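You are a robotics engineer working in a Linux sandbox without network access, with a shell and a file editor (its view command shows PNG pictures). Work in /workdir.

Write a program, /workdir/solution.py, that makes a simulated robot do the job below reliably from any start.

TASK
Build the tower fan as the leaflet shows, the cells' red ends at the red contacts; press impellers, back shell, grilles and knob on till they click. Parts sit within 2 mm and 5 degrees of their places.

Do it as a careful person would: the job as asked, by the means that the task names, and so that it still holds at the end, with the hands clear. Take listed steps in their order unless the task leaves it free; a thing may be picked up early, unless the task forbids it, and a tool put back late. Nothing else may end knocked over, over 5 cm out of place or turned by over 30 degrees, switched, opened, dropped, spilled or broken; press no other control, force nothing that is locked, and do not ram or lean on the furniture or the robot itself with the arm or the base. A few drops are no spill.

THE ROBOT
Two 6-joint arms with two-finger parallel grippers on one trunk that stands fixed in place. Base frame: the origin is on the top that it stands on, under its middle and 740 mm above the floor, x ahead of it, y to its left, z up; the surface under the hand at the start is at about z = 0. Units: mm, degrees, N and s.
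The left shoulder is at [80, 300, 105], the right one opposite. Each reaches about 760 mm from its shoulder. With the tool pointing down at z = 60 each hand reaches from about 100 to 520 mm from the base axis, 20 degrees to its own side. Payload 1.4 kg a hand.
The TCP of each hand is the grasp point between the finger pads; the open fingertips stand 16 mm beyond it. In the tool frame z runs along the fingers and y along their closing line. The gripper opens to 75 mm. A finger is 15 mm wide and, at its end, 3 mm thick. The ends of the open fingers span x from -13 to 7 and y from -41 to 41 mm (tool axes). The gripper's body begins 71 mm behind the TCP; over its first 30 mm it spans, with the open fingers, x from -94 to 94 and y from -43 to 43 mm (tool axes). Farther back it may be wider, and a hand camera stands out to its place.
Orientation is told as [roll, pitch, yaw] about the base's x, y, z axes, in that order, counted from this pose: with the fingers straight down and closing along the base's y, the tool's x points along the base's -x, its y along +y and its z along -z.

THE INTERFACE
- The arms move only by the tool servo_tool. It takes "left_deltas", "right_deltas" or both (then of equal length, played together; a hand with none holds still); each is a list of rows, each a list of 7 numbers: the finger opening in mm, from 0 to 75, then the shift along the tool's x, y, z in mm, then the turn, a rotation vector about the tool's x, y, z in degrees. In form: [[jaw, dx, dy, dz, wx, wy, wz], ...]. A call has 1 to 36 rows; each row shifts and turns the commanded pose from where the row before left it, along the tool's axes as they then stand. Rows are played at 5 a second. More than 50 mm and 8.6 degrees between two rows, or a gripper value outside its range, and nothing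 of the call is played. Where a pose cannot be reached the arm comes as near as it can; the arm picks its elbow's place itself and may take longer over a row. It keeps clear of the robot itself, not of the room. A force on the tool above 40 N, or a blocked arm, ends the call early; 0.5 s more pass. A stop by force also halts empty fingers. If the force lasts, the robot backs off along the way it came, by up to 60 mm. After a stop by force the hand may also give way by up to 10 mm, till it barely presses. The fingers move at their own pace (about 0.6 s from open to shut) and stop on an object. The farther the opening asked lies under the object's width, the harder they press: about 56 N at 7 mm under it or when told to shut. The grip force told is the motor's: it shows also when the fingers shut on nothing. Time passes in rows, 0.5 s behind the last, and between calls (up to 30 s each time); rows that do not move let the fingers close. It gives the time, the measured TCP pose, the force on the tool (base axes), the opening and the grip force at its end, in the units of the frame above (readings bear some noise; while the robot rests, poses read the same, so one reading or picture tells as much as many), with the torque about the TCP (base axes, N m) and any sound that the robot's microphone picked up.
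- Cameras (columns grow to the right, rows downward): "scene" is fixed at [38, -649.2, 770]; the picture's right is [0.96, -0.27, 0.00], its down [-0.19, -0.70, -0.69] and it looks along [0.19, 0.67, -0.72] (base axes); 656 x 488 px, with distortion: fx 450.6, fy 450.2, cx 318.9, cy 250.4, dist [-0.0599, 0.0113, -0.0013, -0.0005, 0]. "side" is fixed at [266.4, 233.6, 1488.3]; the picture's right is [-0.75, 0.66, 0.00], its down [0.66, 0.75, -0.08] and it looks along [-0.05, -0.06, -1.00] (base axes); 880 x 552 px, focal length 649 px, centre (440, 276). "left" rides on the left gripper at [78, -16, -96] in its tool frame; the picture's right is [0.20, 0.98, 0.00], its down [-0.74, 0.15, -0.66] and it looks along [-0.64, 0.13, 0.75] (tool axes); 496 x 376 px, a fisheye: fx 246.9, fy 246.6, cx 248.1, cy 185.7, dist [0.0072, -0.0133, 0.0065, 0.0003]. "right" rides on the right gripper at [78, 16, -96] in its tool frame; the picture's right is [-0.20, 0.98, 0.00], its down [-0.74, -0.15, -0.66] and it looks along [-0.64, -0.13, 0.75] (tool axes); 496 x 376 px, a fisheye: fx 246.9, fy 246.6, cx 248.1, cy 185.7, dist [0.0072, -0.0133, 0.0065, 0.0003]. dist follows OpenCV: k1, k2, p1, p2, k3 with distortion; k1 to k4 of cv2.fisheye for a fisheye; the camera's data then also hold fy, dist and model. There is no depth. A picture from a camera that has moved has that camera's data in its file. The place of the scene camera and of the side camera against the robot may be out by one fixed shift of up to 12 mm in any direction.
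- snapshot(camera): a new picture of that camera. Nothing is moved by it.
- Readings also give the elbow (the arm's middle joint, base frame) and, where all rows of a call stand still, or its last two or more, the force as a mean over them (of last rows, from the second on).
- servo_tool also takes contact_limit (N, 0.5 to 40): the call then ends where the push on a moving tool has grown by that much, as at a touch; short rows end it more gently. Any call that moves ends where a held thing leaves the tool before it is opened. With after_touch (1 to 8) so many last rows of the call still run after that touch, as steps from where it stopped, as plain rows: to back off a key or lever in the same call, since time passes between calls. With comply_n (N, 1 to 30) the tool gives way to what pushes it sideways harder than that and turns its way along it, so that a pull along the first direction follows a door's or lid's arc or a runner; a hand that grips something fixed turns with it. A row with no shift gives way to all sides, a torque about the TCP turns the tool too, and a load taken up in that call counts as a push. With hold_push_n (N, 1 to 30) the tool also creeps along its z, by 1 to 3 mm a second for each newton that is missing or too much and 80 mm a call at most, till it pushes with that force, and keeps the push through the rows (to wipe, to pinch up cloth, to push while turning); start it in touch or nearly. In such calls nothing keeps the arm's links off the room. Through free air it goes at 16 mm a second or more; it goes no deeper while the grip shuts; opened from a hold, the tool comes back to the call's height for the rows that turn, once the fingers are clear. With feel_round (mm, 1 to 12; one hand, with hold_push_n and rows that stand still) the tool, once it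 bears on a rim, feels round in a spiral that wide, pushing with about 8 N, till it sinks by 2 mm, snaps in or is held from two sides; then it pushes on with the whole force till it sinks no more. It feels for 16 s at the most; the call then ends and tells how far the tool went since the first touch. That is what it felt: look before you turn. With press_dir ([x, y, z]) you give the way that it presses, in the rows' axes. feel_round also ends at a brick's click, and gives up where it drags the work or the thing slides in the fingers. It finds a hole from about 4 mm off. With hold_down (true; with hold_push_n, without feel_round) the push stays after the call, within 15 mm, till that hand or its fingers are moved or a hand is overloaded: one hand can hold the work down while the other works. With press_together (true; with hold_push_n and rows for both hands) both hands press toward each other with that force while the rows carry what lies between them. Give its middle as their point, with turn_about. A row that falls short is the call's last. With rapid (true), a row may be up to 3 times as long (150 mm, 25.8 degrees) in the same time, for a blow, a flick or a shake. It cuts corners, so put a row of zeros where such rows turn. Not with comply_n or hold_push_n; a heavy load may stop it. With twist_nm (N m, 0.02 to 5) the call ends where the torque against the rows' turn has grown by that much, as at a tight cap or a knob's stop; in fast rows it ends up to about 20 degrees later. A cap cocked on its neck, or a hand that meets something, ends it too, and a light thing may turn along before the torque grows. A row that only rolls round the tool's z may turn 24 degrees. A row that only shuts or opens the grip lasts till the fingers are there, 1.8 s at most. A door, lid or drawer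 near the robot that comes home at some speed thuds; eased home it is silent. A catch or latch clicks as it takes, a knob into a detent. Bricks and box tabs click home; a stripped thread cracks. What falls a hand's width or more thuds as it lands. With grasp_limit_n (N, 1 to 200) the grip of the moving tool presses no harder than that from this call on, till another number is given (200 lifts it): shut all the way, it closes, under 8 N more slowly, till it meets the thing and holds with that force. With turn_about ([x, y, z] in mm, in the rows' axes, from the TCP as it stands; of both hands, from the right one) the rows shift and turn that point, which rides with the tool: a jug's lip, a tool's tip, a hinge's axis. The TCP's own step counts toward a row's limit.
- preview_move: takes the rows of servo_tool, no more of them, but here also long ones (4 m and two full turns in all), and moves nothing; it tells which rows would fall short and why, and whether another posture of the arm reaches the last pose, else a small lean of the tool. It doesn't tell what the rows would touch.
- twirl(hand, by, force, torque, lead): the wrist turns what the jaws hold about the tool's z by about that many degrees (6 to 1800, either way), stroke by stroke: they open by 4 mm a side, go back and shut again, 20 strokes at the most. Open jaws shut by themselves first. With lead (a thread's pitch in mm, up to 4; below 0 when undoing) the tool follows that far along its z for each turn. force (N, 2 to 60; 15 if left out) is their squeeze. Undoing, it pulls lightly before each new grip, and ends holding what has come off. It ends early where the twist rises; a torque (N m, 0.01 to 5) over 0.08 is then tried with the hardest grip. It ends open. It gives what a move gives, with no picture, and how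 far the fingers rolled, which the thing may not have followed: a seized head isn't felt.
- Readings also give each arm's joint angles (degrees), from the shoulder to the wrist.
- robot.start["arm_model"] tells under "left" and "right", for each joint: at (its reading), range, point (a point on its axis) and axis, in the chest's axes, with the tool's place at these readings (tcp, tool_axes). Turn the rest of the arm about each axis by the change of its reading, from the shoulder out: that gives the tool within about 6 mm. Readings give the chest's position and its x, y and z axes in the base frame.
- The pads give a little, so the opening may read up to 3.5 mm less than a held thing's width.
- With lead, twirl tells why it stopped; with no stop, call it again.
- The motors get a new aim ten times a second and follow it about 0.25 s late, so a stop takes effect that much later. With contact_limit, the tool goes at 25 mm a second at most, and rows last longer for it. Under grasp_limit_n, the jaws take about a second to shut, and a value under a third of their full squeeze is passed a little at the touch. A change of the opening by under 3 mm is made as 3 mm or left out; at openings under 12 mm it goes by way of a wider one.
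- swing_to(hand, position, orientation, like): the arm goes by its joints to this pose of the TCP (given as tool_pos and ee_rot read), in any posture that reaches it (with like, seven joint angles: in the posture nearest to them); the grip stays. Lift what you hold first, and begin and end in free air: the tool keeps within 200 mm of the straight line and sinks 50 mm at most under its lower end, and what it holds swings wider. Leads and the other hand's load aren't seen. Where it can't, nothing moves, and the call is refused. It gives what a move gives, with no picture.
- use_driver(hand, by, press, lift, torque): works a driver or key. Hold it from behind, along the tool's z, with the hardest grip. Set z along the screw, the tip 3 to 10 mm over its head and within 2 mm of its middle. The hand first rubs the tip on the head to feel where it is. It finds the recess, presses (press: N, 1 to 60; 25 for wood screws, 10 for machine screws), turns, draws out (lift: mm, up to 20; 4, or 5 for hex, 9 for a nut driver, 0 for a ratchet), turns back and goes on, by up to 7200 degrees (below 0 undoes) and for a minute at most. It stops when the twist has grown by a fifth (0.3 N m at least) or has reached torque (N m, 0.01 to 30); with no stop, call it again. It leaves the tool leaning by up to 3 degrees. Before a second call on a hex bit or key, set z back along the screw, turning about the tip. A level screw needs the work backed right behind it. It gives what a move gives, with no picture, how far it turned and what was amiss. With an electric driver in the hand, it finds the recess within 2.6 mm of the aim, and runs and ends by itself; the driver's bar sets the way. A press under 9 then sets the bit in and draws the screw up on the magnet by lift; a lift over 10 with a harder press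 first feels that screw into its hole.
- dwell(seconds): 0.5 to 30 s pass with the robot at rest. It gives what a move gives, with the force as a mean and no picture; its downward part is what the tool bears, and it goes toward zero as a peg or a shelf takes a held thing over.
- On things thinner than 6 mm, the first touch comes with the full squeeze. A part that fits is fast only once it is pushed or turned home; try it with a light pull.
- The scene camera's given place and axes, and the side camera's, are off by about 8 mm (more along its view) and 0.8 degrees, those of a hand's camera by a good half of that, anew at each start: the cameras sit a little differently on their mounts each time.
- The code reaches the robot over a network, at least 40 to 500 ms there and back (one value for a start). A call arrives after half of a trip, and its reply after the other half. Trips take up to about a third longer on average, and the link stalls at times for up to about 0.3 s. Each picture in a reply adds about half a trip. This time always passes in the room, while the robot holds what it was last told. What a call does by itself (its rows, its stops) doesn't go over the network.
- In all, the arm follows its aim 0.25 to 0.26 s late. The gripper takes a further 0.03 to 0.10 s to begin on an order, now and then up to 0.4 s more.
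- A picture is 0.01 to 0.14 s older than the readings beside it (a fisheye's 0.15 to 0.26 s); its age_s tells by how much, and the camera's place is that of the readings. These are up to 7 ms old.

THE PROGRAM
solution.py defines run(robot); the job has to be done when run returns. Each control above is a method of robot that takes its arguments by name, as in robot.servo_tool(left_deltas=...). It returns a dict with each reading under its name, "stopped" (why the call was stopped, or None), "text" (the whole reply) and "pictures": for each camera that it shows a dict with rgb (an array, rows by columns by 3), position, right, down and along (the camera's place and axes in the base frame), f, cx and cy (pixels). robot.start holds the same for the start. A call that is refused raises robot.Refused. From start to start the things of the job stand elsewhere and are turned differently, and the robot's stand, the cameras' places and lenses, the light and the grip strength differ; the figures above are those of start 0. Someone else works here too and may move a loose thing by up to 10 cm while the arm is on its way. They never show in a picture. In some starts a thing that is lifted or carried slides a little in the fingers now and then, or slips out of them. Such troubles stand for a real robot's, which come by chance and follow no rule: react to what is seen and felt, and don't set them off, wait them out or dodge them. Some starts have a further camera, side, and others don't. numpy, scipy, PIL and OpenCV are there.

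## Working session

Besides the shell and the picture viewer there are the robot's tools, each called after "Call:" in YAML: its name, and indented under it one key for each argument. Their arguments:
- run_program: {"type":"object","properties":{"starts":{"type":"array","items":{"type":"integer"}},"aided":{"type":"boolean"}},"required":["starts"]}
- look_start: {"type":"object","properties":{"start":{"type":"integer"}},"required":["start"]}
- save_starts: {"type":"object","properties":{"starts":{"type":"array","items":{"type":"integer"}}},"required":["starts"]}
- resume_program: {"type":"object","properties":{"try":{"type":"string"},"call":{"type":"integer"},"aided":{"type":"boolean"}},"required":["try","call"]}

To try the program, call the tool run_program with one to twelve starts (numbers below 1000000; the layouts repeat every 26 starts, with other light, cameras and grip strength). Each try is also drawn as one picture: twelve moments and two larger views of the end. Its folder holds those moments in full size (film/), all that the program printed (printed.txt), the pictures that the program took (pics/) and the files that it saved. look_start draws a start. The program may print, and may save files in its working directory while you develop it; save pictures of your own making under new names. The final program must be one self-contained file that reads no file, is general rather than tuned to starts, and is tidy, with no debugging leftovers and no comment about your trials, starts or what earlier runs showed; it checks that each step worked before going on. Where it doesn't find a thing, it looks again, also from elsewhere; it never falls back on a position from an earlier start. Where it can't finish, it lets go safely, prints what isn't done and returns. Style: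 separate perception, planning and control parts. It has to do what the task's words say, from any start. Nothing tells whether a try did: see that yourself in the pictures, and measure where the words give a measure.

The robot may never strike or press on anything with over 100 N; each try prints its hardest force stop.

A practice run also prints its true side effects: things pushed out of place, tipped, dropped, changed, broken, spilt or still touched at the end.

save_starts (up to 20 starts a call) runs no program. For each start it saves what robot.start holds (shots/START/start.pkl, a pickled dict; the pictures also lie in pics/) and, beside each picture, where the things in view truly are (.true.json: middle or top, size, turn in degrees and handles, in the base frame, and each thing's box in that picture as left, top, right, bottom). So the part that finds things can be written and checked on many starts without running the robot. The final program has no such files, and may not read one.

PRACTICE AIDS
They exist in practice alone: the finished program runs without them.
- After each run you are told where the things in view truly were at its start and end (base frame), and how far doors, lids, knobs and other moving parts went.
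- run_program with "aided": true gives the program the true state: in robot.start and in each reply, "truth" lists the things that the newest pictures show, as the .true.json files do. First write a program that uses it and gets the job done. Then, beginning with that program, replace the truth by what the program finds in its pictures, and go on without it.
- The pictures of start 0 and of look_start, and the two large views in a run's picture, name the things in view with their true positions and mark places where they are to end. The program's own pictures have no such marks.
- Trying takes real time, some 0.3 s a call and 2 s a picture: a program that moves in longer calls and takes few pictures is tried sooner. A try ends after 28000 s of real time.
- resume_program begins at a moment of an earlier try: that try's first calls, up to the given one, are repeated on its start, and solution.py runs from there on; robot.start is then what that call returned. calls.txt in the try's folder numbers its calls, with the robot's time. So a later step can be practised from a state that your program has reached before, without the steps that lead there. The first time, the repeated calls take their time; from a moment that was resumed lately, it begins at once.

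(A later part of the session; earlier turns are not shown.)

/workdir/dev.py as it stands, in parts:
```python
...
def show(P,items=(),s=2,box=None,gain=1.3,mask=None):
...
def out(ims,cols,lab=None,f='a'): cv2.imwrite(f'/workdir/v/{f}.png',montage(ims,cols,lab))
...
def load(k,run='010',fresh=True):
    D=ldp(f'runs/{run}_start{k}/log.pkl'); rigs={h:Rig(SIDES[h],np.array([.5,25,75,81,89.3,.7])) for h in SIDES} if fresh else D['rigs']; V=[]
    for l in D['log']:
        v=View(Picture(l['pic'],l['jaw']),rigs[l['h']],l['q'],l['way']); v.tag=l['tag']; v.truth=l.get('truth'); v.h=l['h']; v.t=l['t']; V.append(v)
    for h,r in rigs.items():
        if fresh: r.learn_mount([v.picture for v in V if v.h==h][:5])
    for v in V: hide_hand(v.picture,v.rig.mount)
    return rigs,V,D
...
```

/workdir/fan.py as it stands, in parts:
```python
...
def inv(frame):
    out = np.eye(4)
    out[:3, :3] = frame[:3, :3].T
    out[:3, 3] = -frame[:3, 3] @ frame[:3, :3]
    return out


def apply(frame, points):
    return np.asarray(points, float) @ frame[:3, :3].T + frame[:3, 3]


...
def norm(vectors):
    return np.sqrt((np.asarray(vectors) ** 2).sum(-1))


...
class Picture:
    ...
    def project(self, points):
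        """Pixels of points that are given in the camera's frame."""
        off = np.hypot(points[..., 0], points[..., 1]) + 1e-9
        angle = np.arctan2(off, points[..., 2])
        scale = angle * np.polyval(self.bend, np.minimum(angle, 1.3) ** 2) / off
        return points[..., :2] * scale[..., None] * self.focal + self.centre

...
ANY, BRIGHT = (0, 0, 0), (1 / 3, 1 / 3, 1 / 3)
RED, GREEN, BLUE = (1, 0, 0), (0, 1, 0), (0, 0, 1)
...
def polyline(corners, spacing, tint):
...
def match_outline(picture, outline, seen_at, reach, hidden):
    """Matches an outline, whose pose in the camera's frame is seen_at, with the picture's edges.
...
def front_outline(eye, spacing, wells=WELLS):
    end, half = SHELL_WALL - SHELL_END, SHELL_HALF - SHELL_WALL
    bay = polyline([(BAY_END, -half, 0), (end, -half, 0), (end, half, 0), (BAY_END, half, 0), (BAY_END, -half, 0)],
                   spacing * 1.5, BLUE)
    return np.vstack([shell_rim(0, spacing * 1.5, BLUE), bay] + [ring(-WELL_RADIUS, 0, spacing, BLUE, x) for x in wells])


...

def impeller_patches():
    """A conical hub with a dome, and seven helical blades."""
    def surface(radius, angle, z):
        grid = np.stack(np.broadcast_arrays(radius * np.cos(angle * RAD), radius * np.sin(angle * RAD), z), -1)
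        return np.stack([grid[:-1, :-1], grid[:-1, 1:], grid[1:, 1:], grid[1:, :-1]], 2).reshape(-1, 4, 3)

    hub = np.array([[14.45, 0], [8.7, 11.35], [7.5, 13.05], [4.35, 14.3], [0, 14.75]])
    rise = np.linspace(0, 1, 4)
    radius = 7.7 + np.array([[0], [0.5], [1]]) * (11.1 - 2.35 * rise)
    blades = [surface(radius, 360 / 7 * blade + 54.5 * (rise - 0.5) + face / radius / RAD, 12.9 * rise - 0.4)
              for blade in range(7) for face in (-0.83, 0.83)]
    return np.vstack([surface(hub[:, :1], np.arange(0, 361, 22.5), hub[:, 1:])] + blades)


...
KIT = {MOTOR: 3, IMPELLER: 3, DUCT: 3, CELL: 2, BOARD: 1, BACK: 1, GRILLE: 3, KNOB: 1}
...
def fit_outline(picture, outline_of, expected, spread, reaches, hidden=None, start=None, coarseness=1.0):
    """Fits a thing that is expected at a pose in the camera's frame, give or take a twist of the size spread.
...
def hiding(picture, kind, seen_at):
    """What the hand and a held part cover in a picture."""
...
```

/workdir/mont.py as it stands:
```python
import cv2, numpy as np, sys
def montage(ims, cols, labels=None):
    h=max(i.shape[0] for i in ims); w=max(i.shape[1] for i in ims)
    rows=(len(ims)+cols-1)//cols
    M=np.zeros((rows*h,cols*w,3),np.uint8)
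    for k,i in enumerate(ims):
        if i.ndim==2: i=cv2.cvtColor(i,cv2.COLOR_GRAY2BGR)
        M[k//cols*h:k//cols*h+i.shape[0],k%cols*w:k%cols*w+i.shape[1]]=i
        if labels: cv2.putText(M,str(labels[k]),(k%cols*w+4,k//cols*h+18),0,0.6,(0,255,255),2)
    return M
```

```bash
cd /workdir; export OMP_NUM_THREADS=1; cat > t.py <<'E'
from dev import *
from scipy.optimize import least_squares
K={k.name:k for k in KIT}; S=[]
for k in (0,5,9):
    rigs,V,D=load(k,'012',False); L=D['log']; shell=D['shell']
    for v,l in zip(V,L):
        if l['tag'] not in ('','motor','impeller','duct','cell'): continue
        T=inv(v.camera)@shell; c=apply(T,(-73,0,8))
        if norm(c)>230 or c[2]<0: continue
        hid=hiding(v.picture,K[l['load'][0]],inv(v.rig.mount)@l['load'][1]) if l['load'] else v.picture.hidden
        n=sum(1 for a in L[:L.index(l) if False else 0])
        ol=(lambda e,s:front_outline(e,s)) if l['tag']=='' else (lambda e,s:(lambda o:o[o[:,0]<-30])(front_outline(e,s)))
        f=fit_outline(v.picture,ol,T,(2,2,1,.4,.4,.5),(6,4,3,2,2),hid)
        if f.support>.93 and f.matched>90: S.append((v,f.seen_at,hid))
print(len(S))
def edges(x,z,y0,y1,tint,sgn): # sgn +1: inside lies toward -x
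    return np.vstack([polyline([(x,a,z),(x,b,z)][::sgn],1,tint) for a,b in ((y0+1,y1-1),(-y1+1,-y0-1))])
for name,x,tint,sgn in (('red out',-110.3,RED,-1),('red in',-107.3,RED,1),('sil in',-39.6,BRIGHT,-1),('sil out',-36.6,BRIGHT,1)):
    A=[];b=[];
    for v,T,hid in S:
        o,s,sl=match_outline(v.picture,edges(x,8,9,22,tint,sgn),T,3,hid); m=s>6
        if m.sum()>8: A.append(np.median(sl[m][:,[0,2]],0)); b.append(np.median(o[m]))
    A=np.array(A);b=np.array(b); r=least_squares(lambda p:A@p[:2]+p[2]-b,[0,0,0],loss='soft_l1',f_scale=.3); r2=least_squares(lambda p:A@p[:2]-b,[0,0],loss='soft_l1',f_scale=.3)
    print(name,len(b),'dx dz bias',r.x,'res',np.std(r.fun).round(2),'| no bias',r2.x,np.std(r2.fun).round(2),'slope z/x',np.percentile(A[:,1]/A[:,0],[5,50,95]))
ims=[show(v.picture,[(T,np.vstack([edges(x,8,9,22,ANY,1) for x in (-110.3,-107.3,-39.6,-36.6)]),(0,255,255))],3,(lambda u:(u[0]-80,u[1]-80,u[0]+80,u[1]+80))(v.picture.project(apply(T,(-73,0,8)))))[:478,:478] for v,T,hid in S[::len(S)//8][:8]]
out(ims,4)
E
python3 t.py
```

```text
62
red out 29 dx dz bias [ 0.89 -0.01 -0.93] res 0.15 | no bias [0.27 0.3 ] 0.19 slope z/x [-0.89 -0.15  0.38]
red in 27 dx dz bias [ 0.17 -0.69 -0.84] res 0.52 | no bias [ 0.76 -1.08] 0.55 slope z/x [-0.7  -0.12  0.41]
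sil in 55 dx dz bias [ 1.59  0.45 -1.75] res 0.88 | no bias [0.5  0.58] 0.95 slope z/x [-0.32  0.28  0.43]
sil out 53 dx dz bias [0.69 0.54 0.89] res 0.17 | no bias [0.14 0.59] 0.21 slope z/x [-0.3   0.3   0.43]
```

View /workdir/v/a.png

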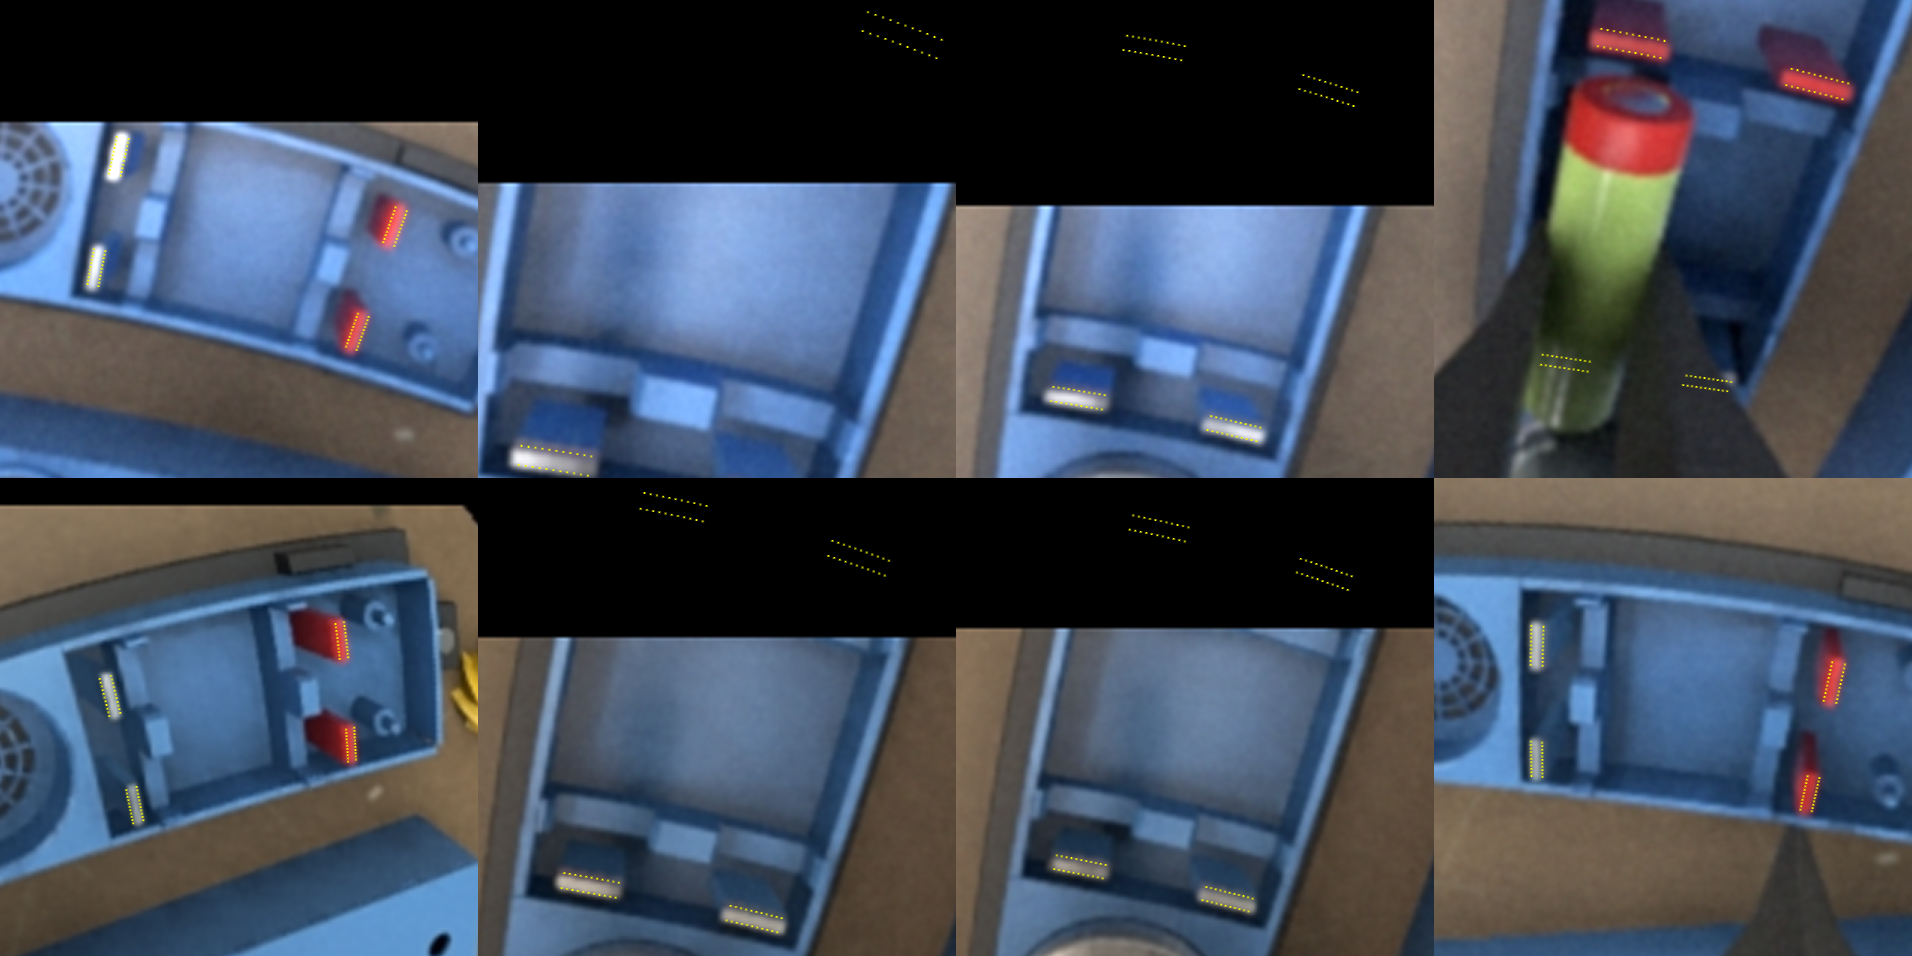

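```bash
cd /workdir && ls && cat build.sh && wc -l src/*.py
```

```text
__pycache__
build.sh
dev.py
ex.py
fan.py
i1.pkl
i2.pkl
lib.py
mont.py
o1.txt
o2.txt
old
pics
plantest.py
plot.py
runs
shells.pkl
shots
solution.py
src
start0
t.py
truths.py
v
#!/bin/bash
cd /workdir && cat src/*.py > fan.py && python3 -c "import fan"
   90 src/a_head.py
   75 src/b_kin.py
  119 src/c_pic.py
  193 src/d_shapes.py
  109 src/e_fit.py
  104 src/f_rig.py
  146 src/g_find.py
  156 src/h_world.py
  117 src/k_plan.py
  168 src/l_grasp.py
  137 src/m_arm.py
  158 src/n_job.py
 1572 total
```

```bash
cd /workdir && cat src/a_head.py src/b_kin.py src/c_pic.py src/d_shapes.py
```

```text
"""Builds the tower fan with two arms, by sight from the hand cameras.

Units are mm, degrees and N. Poses are 4x4 matrices. A small change of pose is a
"twist": a shift followed by a rotation vector.
"""
import functools
import itertools
import math
from dataclasses import dataclass, field, replace
from typing import Callable

import cv2
import numpy as np

RAD = math.pi / 180
SIDES = {'left': 1, 'right': -1}


class Trouble(Exception):
    """A step that did not work."""


# ======================================================================= geometry

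def rot(vector):
    return cv2.Rodrigues(np.array(vector, float) * RAD)[0]


def rotvec(matrix):
    sine = np.array([matrix[2, 1] - matrix[1, 2], matrix[0, 2] - matrix[2, 0], matrix[1, 0] - matrix[0, 1]]) / 2
    if matrix[0, 0] + matrix[1, 1] + matrix[2, 2] < 2.99:
        return cv2.Rodrigues(np.ascontiguousarray(matrix[:3, :3]))[0].ravel() / RAD
    return sine / np.sinc(math.asin(norm(sine)) / math.pi) / RAD


def pose(shift=(0, 0, 0), turn=(0, 0, 0)):
    out = np.eye(4)
    out[:3, :3] = rot(turn)
    out[:3, 3] = shift
    return out


def moved(frame, twist):
    return frame @ pose(twist[:3], twist[3:])


def twist_of(frame):
    return np.concatenate([frame[:3, 3], rotvec(frame)])


def inv(frame):
    out = np.eye(4)
    out[:3, :3] = frame[:3, :3].T
    out[:3, 3] = -frame[:3, 3] @ frame[:3, :3]
    return out


def apply(frame, points):
    return np.asarray(points, float) @ frame[:3, :3].T + frame[:3, 3]


def adjoint(frame):
    """Turns a twist given in the frame into one given in its parent."""
    x, y, z = frame[:3, 3] * RAD
    out = np.zeros((6, 6))
    out[:3, :3] = out[3:, 3:] = frame[:3, :3]
    out[:3, 3:] = np.array([[0, -z, y], [z, 0, -x], [-y, x, 0]]) @ frame[:3, :3]
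    return out


def norm(vectors):
    return np.sqrt((np.asarray(vectors) ** 2).sum(-1))


def yaw_of(frame):
    return math.atan2(frame[1, 0], frame[0, 0]) / RAD


def tilt_of(frame):
    return math.acos(min(1.0, max(-1.0, frame[2, 2]))) / RAD


def flat(x, y, z=0.0, yaw=0.0):
    return pose((x, y, z), (0, 0, yaw))


def wrap(angle, period=360.0):
    return (angle + period / 2) % period - period / 2


# ===================================================================== kinematics

DOWN = np.diag([-1.0, 1.0, -1.0, 1.0])                  # the tool with its fingers straight down
ARM_BASE = np.array([60.0, 300.0, 105.0])               # of the left arm; the right one is its mirror image
SHOULDER, UPPER_ARM, FOREARM, FOREARM_BEND, WRIST = 20.0, 264.0, 252.24, 103.76, 74.0
TCP_FROM_WRIST = np.array([44.0, 0.0, 166.3])
JOINT_LOW = np.array([-148.0, -88, 36, -88, 2, -118])   # the elbow is kept from stretching out
JOINT_HIGH = np.array([173.0, 118, 175, 88, 178, 118])


def chain(side, q):
    """A point on each joint's axis, the axes, and the tool's pose."""
    swing = rot((0, 0, -side * q[0]))
    ahead, across, up = swing.T
    lean, rise = q[1] * RAD, (FOREARM_BEND - q[1] - q[2]) * RAD
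    base = ARM_BASE * (1, side, 1)
    shoulder = base + SHOULDER * ahead
    elbow = shoulder + UPPER_ARM * (math.sin(lean) * ahead + math.cos(lean) * up)
    knuckle = elbow + FOREARM * (math.cos(rise) * ahead + math.sin(rise) * up)
    pitched = swing @ rot((0, q[1] + q[2] + q[3] - 180, 0))
    wrist = knuckle - WRIST * pitched[:, 2]
    tool = np.eye(4)
    tool[:3, :3] = pitched @ rot((side * (q[4] - 90), 0, 0)) @ rot((0, 0, side * q[5])) @ DOWN[:3, :3]
    tool[:3, 3] = wrist + tool[:3, :3] @ TCP_FROM_WRIST
    points = np.array([base, shoulder, elbow, knuckle, wrist, wrist])
    axes = np.array([-side * up, across, across, across, side * pitched[:, 0], -side * tool[:3, 2]])
    return points, axes, tool


def forward(side, q):
    return chain(side, q)[2]


def jacobian(side, q, at):
    """Shift of the point `at` and turn of the tool, in base axes, for a degree of each joint."""
    points, axes, _ = chain(side, q)
    return np.vstack([np.cross(axes, at - points).T * RAD, axes.T])


def inverse(side, tool):
    """The joint angles for a pose of the tool, or None beyond the arm's length."""
    wrist = tool[:3, 3] - tool[:3, :3] @ TCP_FROM_WRIST - ARM_BASE * (1, side, 1)
    heading = math.atan2(wrist[1], wrist[0]) / RAD
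    m = rot((0, 0, -heading)) @ tool[:3, :3] @ DOWN[:3, :3]
    pitch, roll, spin = math.atan2(m[0, 2], m[2, 2]), -math.asin(m[1, 2]), math.atan2(m[1, 0], m[1, 1])
    out = math.hypot(wrist[0], wrist[1]) - SHOULDER + WRIST * math.sin(pitch)
    up = wrist[2] + WRIST * math.cos(pitch)
    span = math.hypot(out, up)
    if not 30 < span < UPPER_ARM + FOREARM - 6:
        return None
    lean = math.atan2(out, up) - math.acos((UPPER_ARM ** 2 + span ** 2 - FOREARM ** 2) / (2 * UPPER_ARM * span))
    rise = math.atan2(up - UPPER_ARM * math.cos(lean), out - UPPER_ARM * math.sin(lean))
    return np.array([-side * heading, lean / RAD, FOREARM_BEND - (lean + rise) / RAD,
                     180 - FOREARM_BEND + (pitch + rise) / RAD, 90 + side * roll / RAD, side * spin / RAD])


def joint_margin(q):
    return -99.0 if q is None else min((q - JOINT_LOW).min(), (JOINT_HIGH - q).min())


def read_tool(reply, hand):
    roll, pitch, yaw = reply[hand + '_ee_rot']
    return flat(*reply[hand + '_tool_pos'], yaw) @ pose(turn=(0, pitch, 0)) @ pose(turn=(roll, 0, 0)) @ DOWN


def read_joints(reply, hand):
    """The joint readings, made finer by the reading of the tool's pose."""
    q = np.delete(np.array(reply[hand + '_joint angles'], float), 2)
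    told, model = read_tool(reply, hand), forward(SIDES[hand], q)
    weight = np.repeat([10.0, 25.0], 3)
    miss = np.concatenate([told[:3, 3] - model[:3, 3], rotvec(told @ inv(model))]) * weight
    slope = jacobian(SIDES[hand], q, model[:3, 3]) * weight[:, None]
    return q + np.linalg.solve(slope.T @ slope + np.eye(6) * 800, slope.T @ miss)


# ================================================== perception: pictures and edges

class Picture:
    """One picture of a hand's fisheye camera, with the readings that belong to it."""

    def __init__(self, data, jaw):
        self.rgb = cv2.GaussianBlur(data['rgb'].astype(np.float32), (0, 0), 0.6)
        self.focal = np.array([data['f'], data.get('fy', data['f'])])
        self.centre = np.array([data['cx'], data['cy']])
        self.bend = np.array([*data['dist'][::-1], 1.0])
        self.size = np.array(self.rgb.shape[1::-1])
        self.jaw = jaw
        self.hidden = np.ones(self.rgb.shape[:2], np.uint8)
        cv2.circle(self.hidden, tuple(self.centre.astype(int)), int(1.08 * self.focal[0]), 0, -1)
        self.hidden[:3] = self.hidden[-3:] = self.hidden[:, :3] = self.hidden[:, -3:] = 1

    def project(self, points):
        """Pixels of points that are given in the camera's frame."""
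        off = np.hypot(points[..., 0], points[..., 1]) + 1e-9
        angle = np.arctan2(off, points[..., 2])
        scale = angle * np.polyval(self.bend, np.minimum(angle, 1.3) ** 2) / off
        return points[..., :2] * scale[..., None] * self.focal + self.centre

    def rays(self, pixels):
        plane = (np.asarray(pixels, float) - self.centre) / self.focal
        angle = off = norm(plane) + 1e-9
        for _ in range(3):
            angle = off / np.polyval(self.bend, angle ** 2)
        return np.concatenate([plane * (np.sin(angle) / off)[..., None], np.cos(angle)[..., None]], -1)

    def lookup(self, image, pixels):
        at = np.clip(np.rint(pixels), 0, self.size - 1).astype(int)
        return image[at[..., 1], at[..., 0]]

    def sample(self, pixels):
        return cv2.remap(self.rgb, pixels.astype(np.float32), None, cv2.INTER_LINEAR, borderMode=cv2.BORDER_REPLICATE)

    def cover(self, mask, points, margin):
        """Marks in the mask the hull of points that are given in the camera's frame."""
        hull = cv2.convexHull(np.rint(self.project(points)).astype(np.int32))
        cv2.fillConvexPoly(mask, hull, 1)
        if margin:
            cv2.polylines(mask, [hull], True, 1, 2 * margin)

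    def find_edges(self, pixels, normals, tint, reach):
        """How far along each normal the nearest good edge lies, and its strength.

        The tint of an edge is the way that the colour changes along its normal; zeros stand for any change.
        """
        steps = np.arange(-reach - 1, reach + 1.1, 0.5)
        line = pixels[:, None] + steps[:, None] * normals[:, None]
        aside = normals[:, None, ::-1] * (1, -1)
        profile = (self.sample(line - aside) + self.sample(line) + self.sample(line + aside)) / 3
        change = profile[:, 2:] - profile[:, :-2]
        slope = np.where(tint.any(1)[:, None], (change * tint[:, None]).sum(2), norm(change) / math.sqrt(3))
        before, middle, after = slope[:, :-2], slope[:, 1:-1], slope[:, 2:]
        steps = steps[2:-2]
        merit = np.where((middle >= before) & (middle > after), middle * np.exp(-0.5 * (steps / reach) ** 2), 0)
        pick = np.arange(len(pixels)), merit.argmax(1)
        before, middle, after = before[pick], middle[pick], after[pick]
        offset = steps[pick[1]] + 0.25 * (before - after) / np.minimum(before - 2 * middle + after, -1e-6)
        found = merit[pick] > 0
        return np.where(found, offset, 0), np.where(found, middle, 0)


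# An outline is an array with a row for each point of a thing's edges: the point, the edge's direction, and its
# tint, which is how the colour on the edge's left differs from that on its right.
ANY, BRIGHT = (0, 0, 0), (1 / 3, 1 / 3, 1 / 3)
RED, GREEN, BLUE = (1, 0, 0), (0, 1, 0), (0, 0, 1)


def edge_rows(points, directions, tint):
    return np.hstack([points, np.broadcast_to(directions, points.shape), np.broadcast_to(tint, points.shape)])


def polyline(corners, spacing, tint):
    rows = []
    for start, end in itertools.pairwise(np.array(corners, float)):
        length = norm(end - start)
        count = max(1, round(length / spacing))
        rows.append(edge_rows(start + np.outer((np.arange(count) + 0.5) / count, end - start),
                              (end - start) / length, tint))
    return np.vstack(rows)


def arc(centre, radius, spacing, tint, start=0.0, end=360.0):
    """A level arc; seen from above, its inside is on the left when the angle grows."""
    count = max(1, round(abs(end - start) * RAD * radius / spacing))
    angle = (start + (end - start) * (np.arange(count) + 0.5) / count) * RAD
    x, y, z = np.cos(angle), np.sin(angle), np.zeros(count)
    return edge_rows(centre + radius * np.stack([x, y, z], 1), np.sign(end - start) * np.stack([-y, x, z], 1), tint)


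def match_outline(picture, outline, seen_at, reach, hidden):
    """Matches an outline, whose pose in the camera's frame is seen_at, with the picture's edges.

    Gives for each point in view: how far off its edge lies, the edge's strength, and how the point moves
    across the edge with a twist of the thing.
    """
    points = apply(seen_at, outline[:, :3])
    pixels = picture.project(points)
    shown = picture.lookup(hidden, pixels) == 0
    outline, points, pixels = outline[shown], points[shown], pixels[shown]
    if not len(outline):
        return np.zeros(0), np.zeros(0), np.zeros((0, 6))
    drift = (picture.project(points[:, None] + 0.01 * seen_at[:3, :3].T) - pixels[:, None]) / 0.01
    along = (outline[:, 3:6, None] * drift).sum(1)
    normals = along[:, ::-1] * (1, -1) / (norm(along)[:, None] + 1e-9)
    offset, strength = picture.find_edges(pixels, normals, outline[:, 6:], reach)
    slope = (drift * normals[:, None]).sum(2)
    return offset, strength, np.hstack([slope, np.cross(outline[:, :3], slope) * RAD])


def edge_weights(offset, strength, reach):
    """Weak and far edges count little."""
    spread = max(0.45, reach / 3.5)
    return np.clip(strength / 6 - 0.3, 0, 1) / (spread ** 2 + offset ** 2) * (abs(offset) < 4 * spread)


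# ================================================== perception: shapes of the parts
#
# A part's frame lies in the middle of its underside, with z up. The front shell's lies in its top face, with x
# toward the round end. Each outline function takes the camera's place in that frame and a spacing of the points.
# A tube (inner radius, outer radius, low, high) is an upright solid that may hide edges.

SHELL_TOP = 25.0                                        # height of the front shell's top face above the table
SHELL_END, SHELL_HALF, SHELL_WALL = 153.55, 30.15, 2.75
WELLS, WELL_RADIUS, BAY_END = (-0.5, 61.5, 123.5), 25.55, -31.0
BOARD_X = -131.5
BACK_TOP, COLLAR_TOP = 37.4, 42.2
CELL_RADIUS = 8.75
YELLOW, LIME, LEAF, NAVY = (0.5, 0.5, -1), (0, 1, -0.4), (-1, 1, 0), (-0.7, 0, 0.7)
PALE, MINT, CRIMSON = (0, 0.3, 0.7), (-0.4, 0.7, 0.5), (0.7, -0.7, 0)

MOTOR_TUBES = [(19.2, 25.1, 0, 27.5), (19.2, 21.3, 27.5, 31.6), (-1, 12, 0, 24)]
DUCT_TUBES = [(21.5, 25.9, 0, 3), (18, 23.4, 3, 14), (16.9, 22.3, 14, 25.2)]
COLLAR_TUBES = [(23.1, 26.5, BACK_TOP, COLLAR_TOP)]
BOARD_TUBES = [(-1, 9, 1, 14), (-1, 4.5, 14, 51)]


def ring(radius, z, spacing, tint, x=0.0, y=0.0):
    """A level circle, with the tint inside it or, for a radius below 0, outside."""
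    return arc((x, y, z), abs(radius), spacing, tint, 0, math.copysign(360, radius))


def bearing(point):
    return math.atan2(point[1], point[0]) / RAD


def flanks(eye, radius, low, high, spacing, tint, foot=True):
    """The two sides of an upright cylinder, and the near part of its foot."""
    away = math.hypot(eye[0], eye[1])
    if away < radius * 1.15:
        return np.zeros((0, 9))
    heading, half = bearing(eye), math.acos(radius / away) / RAD
    first, last = (radius * rot((0, 0, heading + turn))[:2, 0] for turn in (-half, half))
    rows = [polyline([(*first, high), (*first, low)], spacing * 1.5, tint),
            polyline([(*last, low), (*last, high)], spacing * 1.5, tint)]
    if foot:
        rows.append(arc((0, 0, low), radius, spacing, tint, heading - half, heading + half))
    return np.vstack(rows)


def placed(frame, outline):
    return np.hstack([apply(frame, outline[:, :3]), outline[:, 3:6] @ frame[:3, :3].T, outline[:, 6:]])


def in_sight(outline, eye, tubes, frame=np.eye(4)):
    """The outline without the points that tubes, which stand in the frame, hide from the eye."""
    points = apply(inv(frame), outline[:, :3])
    ray = apply(inv(frame), eye) - points
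    nearest = -(points[:, :2] * ray[:, :2]).sum(1) / ((ray[:, :2] ** 2).sum(1) + 1e-9)
    hidden = np.zeros(len(points), bool)
    for inner, outer, low, high in tubes:
        first, last = np.sort(np.clip((np.array([[low], [high]]) - points[:, 2]) / (ray[:, 2] + 1e-9), 0, 1), 0)
        *ends, least = (norm(points[:, :2] + part[:, None] * ray[:, :2])
                        for part in (first, last, np.clip(nearest, first, last)))
        hidden |= (last > first + 1e-3) & (least < outer - 0.4) & (np.maximum(*ends) > inner + 0.4)
    return outline[~hidden]


def silhouette(eye, patches, spacing, tint):
    """The outer edge, as the eye sees it, of a small body that is made of flat patches."""
    ahead = patches.mean((0, 1)) - eye
    scale, right = 5 * norm(ahead), np.cross(ahead, (0.01, 0, 1))
    axes = np.array([right, np.cross(ahead, right), ahead])
    axes /= norm(axes)[:, None]
    seen = (patches - eye) @ axes.T
    depth = np.zeros((260, 260), np.float32)
    for corners, far in zip(np.rint((seen[..., :2] / seen[..., 2:] * scale + 130) * 16), seen[..., 2].mean(1)):
        cv2.fillConvexPoly(depth, corners.astype(np.int32), float(far), shift=4)
    edge = max(cv2.findContours((depth > 0).astype(np.uint8), cv2.RETR_EXTERNAL, cv2.CHAIN_APPROX_NONE)[0], key=len)
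    edge, before, after = (np.roll(edge[:, 0], shift, 0)[::max(1, round(3 * spacing))] for shift in (0, 4, -4))
    smooth = ((before - edge) * (after - edge)).sum(1) < -0.8 * norm(before - edge) * norm(after - edge)
    points = np.hstack([(edge - 130) / scale, np.ones((len(edge), 1))]) * depth[edge[:, 1], edge[:, 0], None]
    along = (after - before) / (norm(after - before)[:, None] + 1e-9)
    return edge_rows(points @ axes + eye, along @ axes[:2], tint)[smooth]


def shell_rim(z, spacing, tint):
    end, half = -SHELL_END, SHELL_HALF
    return np.vstack([polyline([(WELLS[2], half, z), (end + 3, half, z)], spacing, tint),
                      polyline([(end, half - 3, z), (end, 3 - half, z)], spacing, tint),
                      polyline([(end + 3, -half, z), (WELLS[2], -half, z)], spacing, tint),
                      arc((WELLS[2], 0, z), half, spacing, tint, -90, 90)])


def front_outline(eye, spacing, wells=WELLS):
    end, half = SHELL_WALL - SHELL_END, SHELL_HALF - SHELL_WALL
    bay = polyline([(BAY_END, -half, 0), (end, -half, 0), (end, half, 0), (BAY_END, half, 0), (BAY_END, -half, 0)],
                   spacing * 1.5, BLUE)
    return np.vstack([shell_rim(0, spacing * 1.5, BLUE), bay] + [ring(-WELL_RADIUS, 0, spacing, BLUE, x) for x in wells])


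def back_outline(eye, spacing, collars=WELLS):
    foot = shell_rim(0, spacing * 1.5, NAVY)
    facing = ((eye - foot[:, :3]) * foot[:, [4, 3, 5]] * (1, -1, 0)).sum(1) > 0.1 * norm(eye - foot[:, :3])
    outline = np.vstack([shell_rim(BACK_TOP, spacing * 1.5, BLUE), foot[facing],
                         ring(-4.8, BACK_TOP, spacing / 2, BLUE, BOARD_X)]
                        + [ring(-23.1, COLLAR_TOP, spacing, BLUE, x) for x in collars])
    for x in WELLS:
        outline = in_sight(outline, eye, COLLAR_TUBES, flat(x, 0))
    return outline


def motor_outline(eye, spacing):
    shoulder = [arc((0, 0, 27.5), 25.1, spacing, PALE, bearing(eye) + turn, bearing(eye) + turn + 65)
                for turn in (75, -140)]
    outline = np.vstack([ring(-19.2, 31.6, spacing, PALE), flanks(eye, 25.1, 0, 27.5, spacing, PALE)] + shoulder)
    return in_sight(outline, eye, MOTOR_TUBES)


def duct_outline(eye, spacing):
    skirt = arc((0, 0, 2.95), 25.9, spacing * 1.5, MINT, bearing(eye) - 90, bearing(eye) + 90)
    return np.vstack([ring(-16.87, 25.2, spacing, MINT), ring(22.26, 25.2, spacing, MINT), skirt])


def grille_outline(eye, spacing):
    return np.vstack([ring(29.23, 11.2, spacing, PALE), ring(-26.2, 11.2, spacing * 1.5, PALE),
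                      flanks(eye, 29.23, 0, 11.2, spacing * 1.5, PALE)])


def knob_outline(eye, spacing):
    return np.vstack([ring(11.07, 13.75, spacing / 1.5, PALE), flanks(eye, 11.07, 0, 13.75, spacing / 1.5, PALE)])


def impeller_patches():
    """A conical hub with a dome, and seven helical blades."""
    def surface(radius, angle, z):
        grid = np.stack(np.broadcast_arrays(radius * np.cos(angle * RAD), radius * np.sin(angle * RAD), z), -1)
        return np.stack([grid[:-1, :-1], grid[:-1, 1:], grid[1:, 1:], grid[1:, :-1]], 2).reshape(-1, 4, 3)

    hub = np.array([[14.45, 0], [8.7, 11.35], [7.5, 13.05], [4.35, 14.3], [0, 14.75]])
    rise = np.linspace(0, 1, 4)
    radius = 7.7 + np.array([[0], [0.5], [1]]) * (11.1 - 2.35 * rise)
    blades = [surface(radius, 360 / 7 * blade + 54.5 * (rise - 0.5) + face / radius / RAD, 12.9 * rise - 0.4)
              for blade in range(7) for face in (-0.83, 0.83)]
    return np.vstack([surface(hub[:, :1], np.arange(0, 361, 22.5), hub[:, 1:])] + blades)


IMPELLER_PATCHES = impeller_patches()


def impeller_outline(eye, spacing):
    return silhouette(eye, IMPELLER_PATCHES, spacing, YELLOW)


CELL_AXIS = pose((0, 0, 8.6), (0, -90, 0))              # its z points to the red end, which lies toward -x


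def cell_outline(eye, spacing):
    eye = apply(inv(CELL_AXIS), eye)

    def hoop(z, far_side, way, tint):
        middle = bearing(eye) + 180 * far_side
        return arc((0, 0, z), CELL_RADIUS, spacing / 1.5, tint, middle - 65 * way, middle + 65 * way)

    ends = [hoop(z, eye[2] / z > 1, 1 if eye[2] > z else -1, tint) for z, tint in ((-31.7, LIME), (31.6, CRIMSON))]
    return placed(CELL_AXIS, np.vstack([flanks(eye, CELL_RADIUS, -30.5, 23.3, spacing, LIME, False),
                                        hoop(24.3, False, 1, CRIMSON)] + ends))


def board_outline(eye, spacing):
    edge = polyline([(-15, -23, 0.9), (15, -23, 0.9), (15, 23, 0.9), (-15, 23, 0.9), (-15, -23, 0.9)], spacing, LEAF)
    holes = [ring(-2.3, 0.9, spacing / 1.5, LEAF, 0, y) for y in (-17, 17)]
    return in_sight(np.vstack([edge] + holes), eye, BOARD_TUBES)


@dataclass(frozen=True, eq=False)
class Kind:
    name: str
    outline: Callable
    colour: str
    period: float                                       # a turn by this angle leaves it the same; 0 if it is round
    bodies: list                                        # upright cylinders (x, y, radius, height) that fill it


def in_line(half_length, radius, height):
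    return [(x, 0, radius, height) for x in np.linspace(radius - half_length, half_length - radius, 9)]


MOTOR = Kind('motor', motor_outline, 'pale', 0, [(0, 0, 25, 31.6)])
IMPELLER = Kind('impeller', impeller_outline, 'yellow', 360 / 7, [(0, 0, 18.7, 14.7)])
DUCT = Kind('duct', duct_outline, 'pale', 0, [(0, 0, 26, 3), (0, 0, 23.5, 25.5)])
CELL = Kind('cell', cell_outline, 'lime', 360, in_line(32.5, CELL_RADIUS, 17.3))
BOARD = Kind('board', board_outline, 'leaf', 180, [(0, -10, 17, 3), (0, 10, 17, 3), (0, 0, 8, 14), (0, 0, 3.5, 51)])
BACK = Kind('back shell', back_outline, 'blue', 360, in_line(SHELL_END + 3, 31.5, COLLAR_TOP))
GRILLE = Kind('grille', grille_outline, 'pale', 0, [(0, 0, 29.3, 11.8)])
KNOB = Kind('knob', knob_outline, 'pale', 0, [(0, 0, 11.2, 15)])
KIT = {MOTOR: 3, IMPELLER: 3, DUCT: 3, CELL: 2, BOARD: 1, BACK: 1, GRILLE: 3, KNOB: 1}
```

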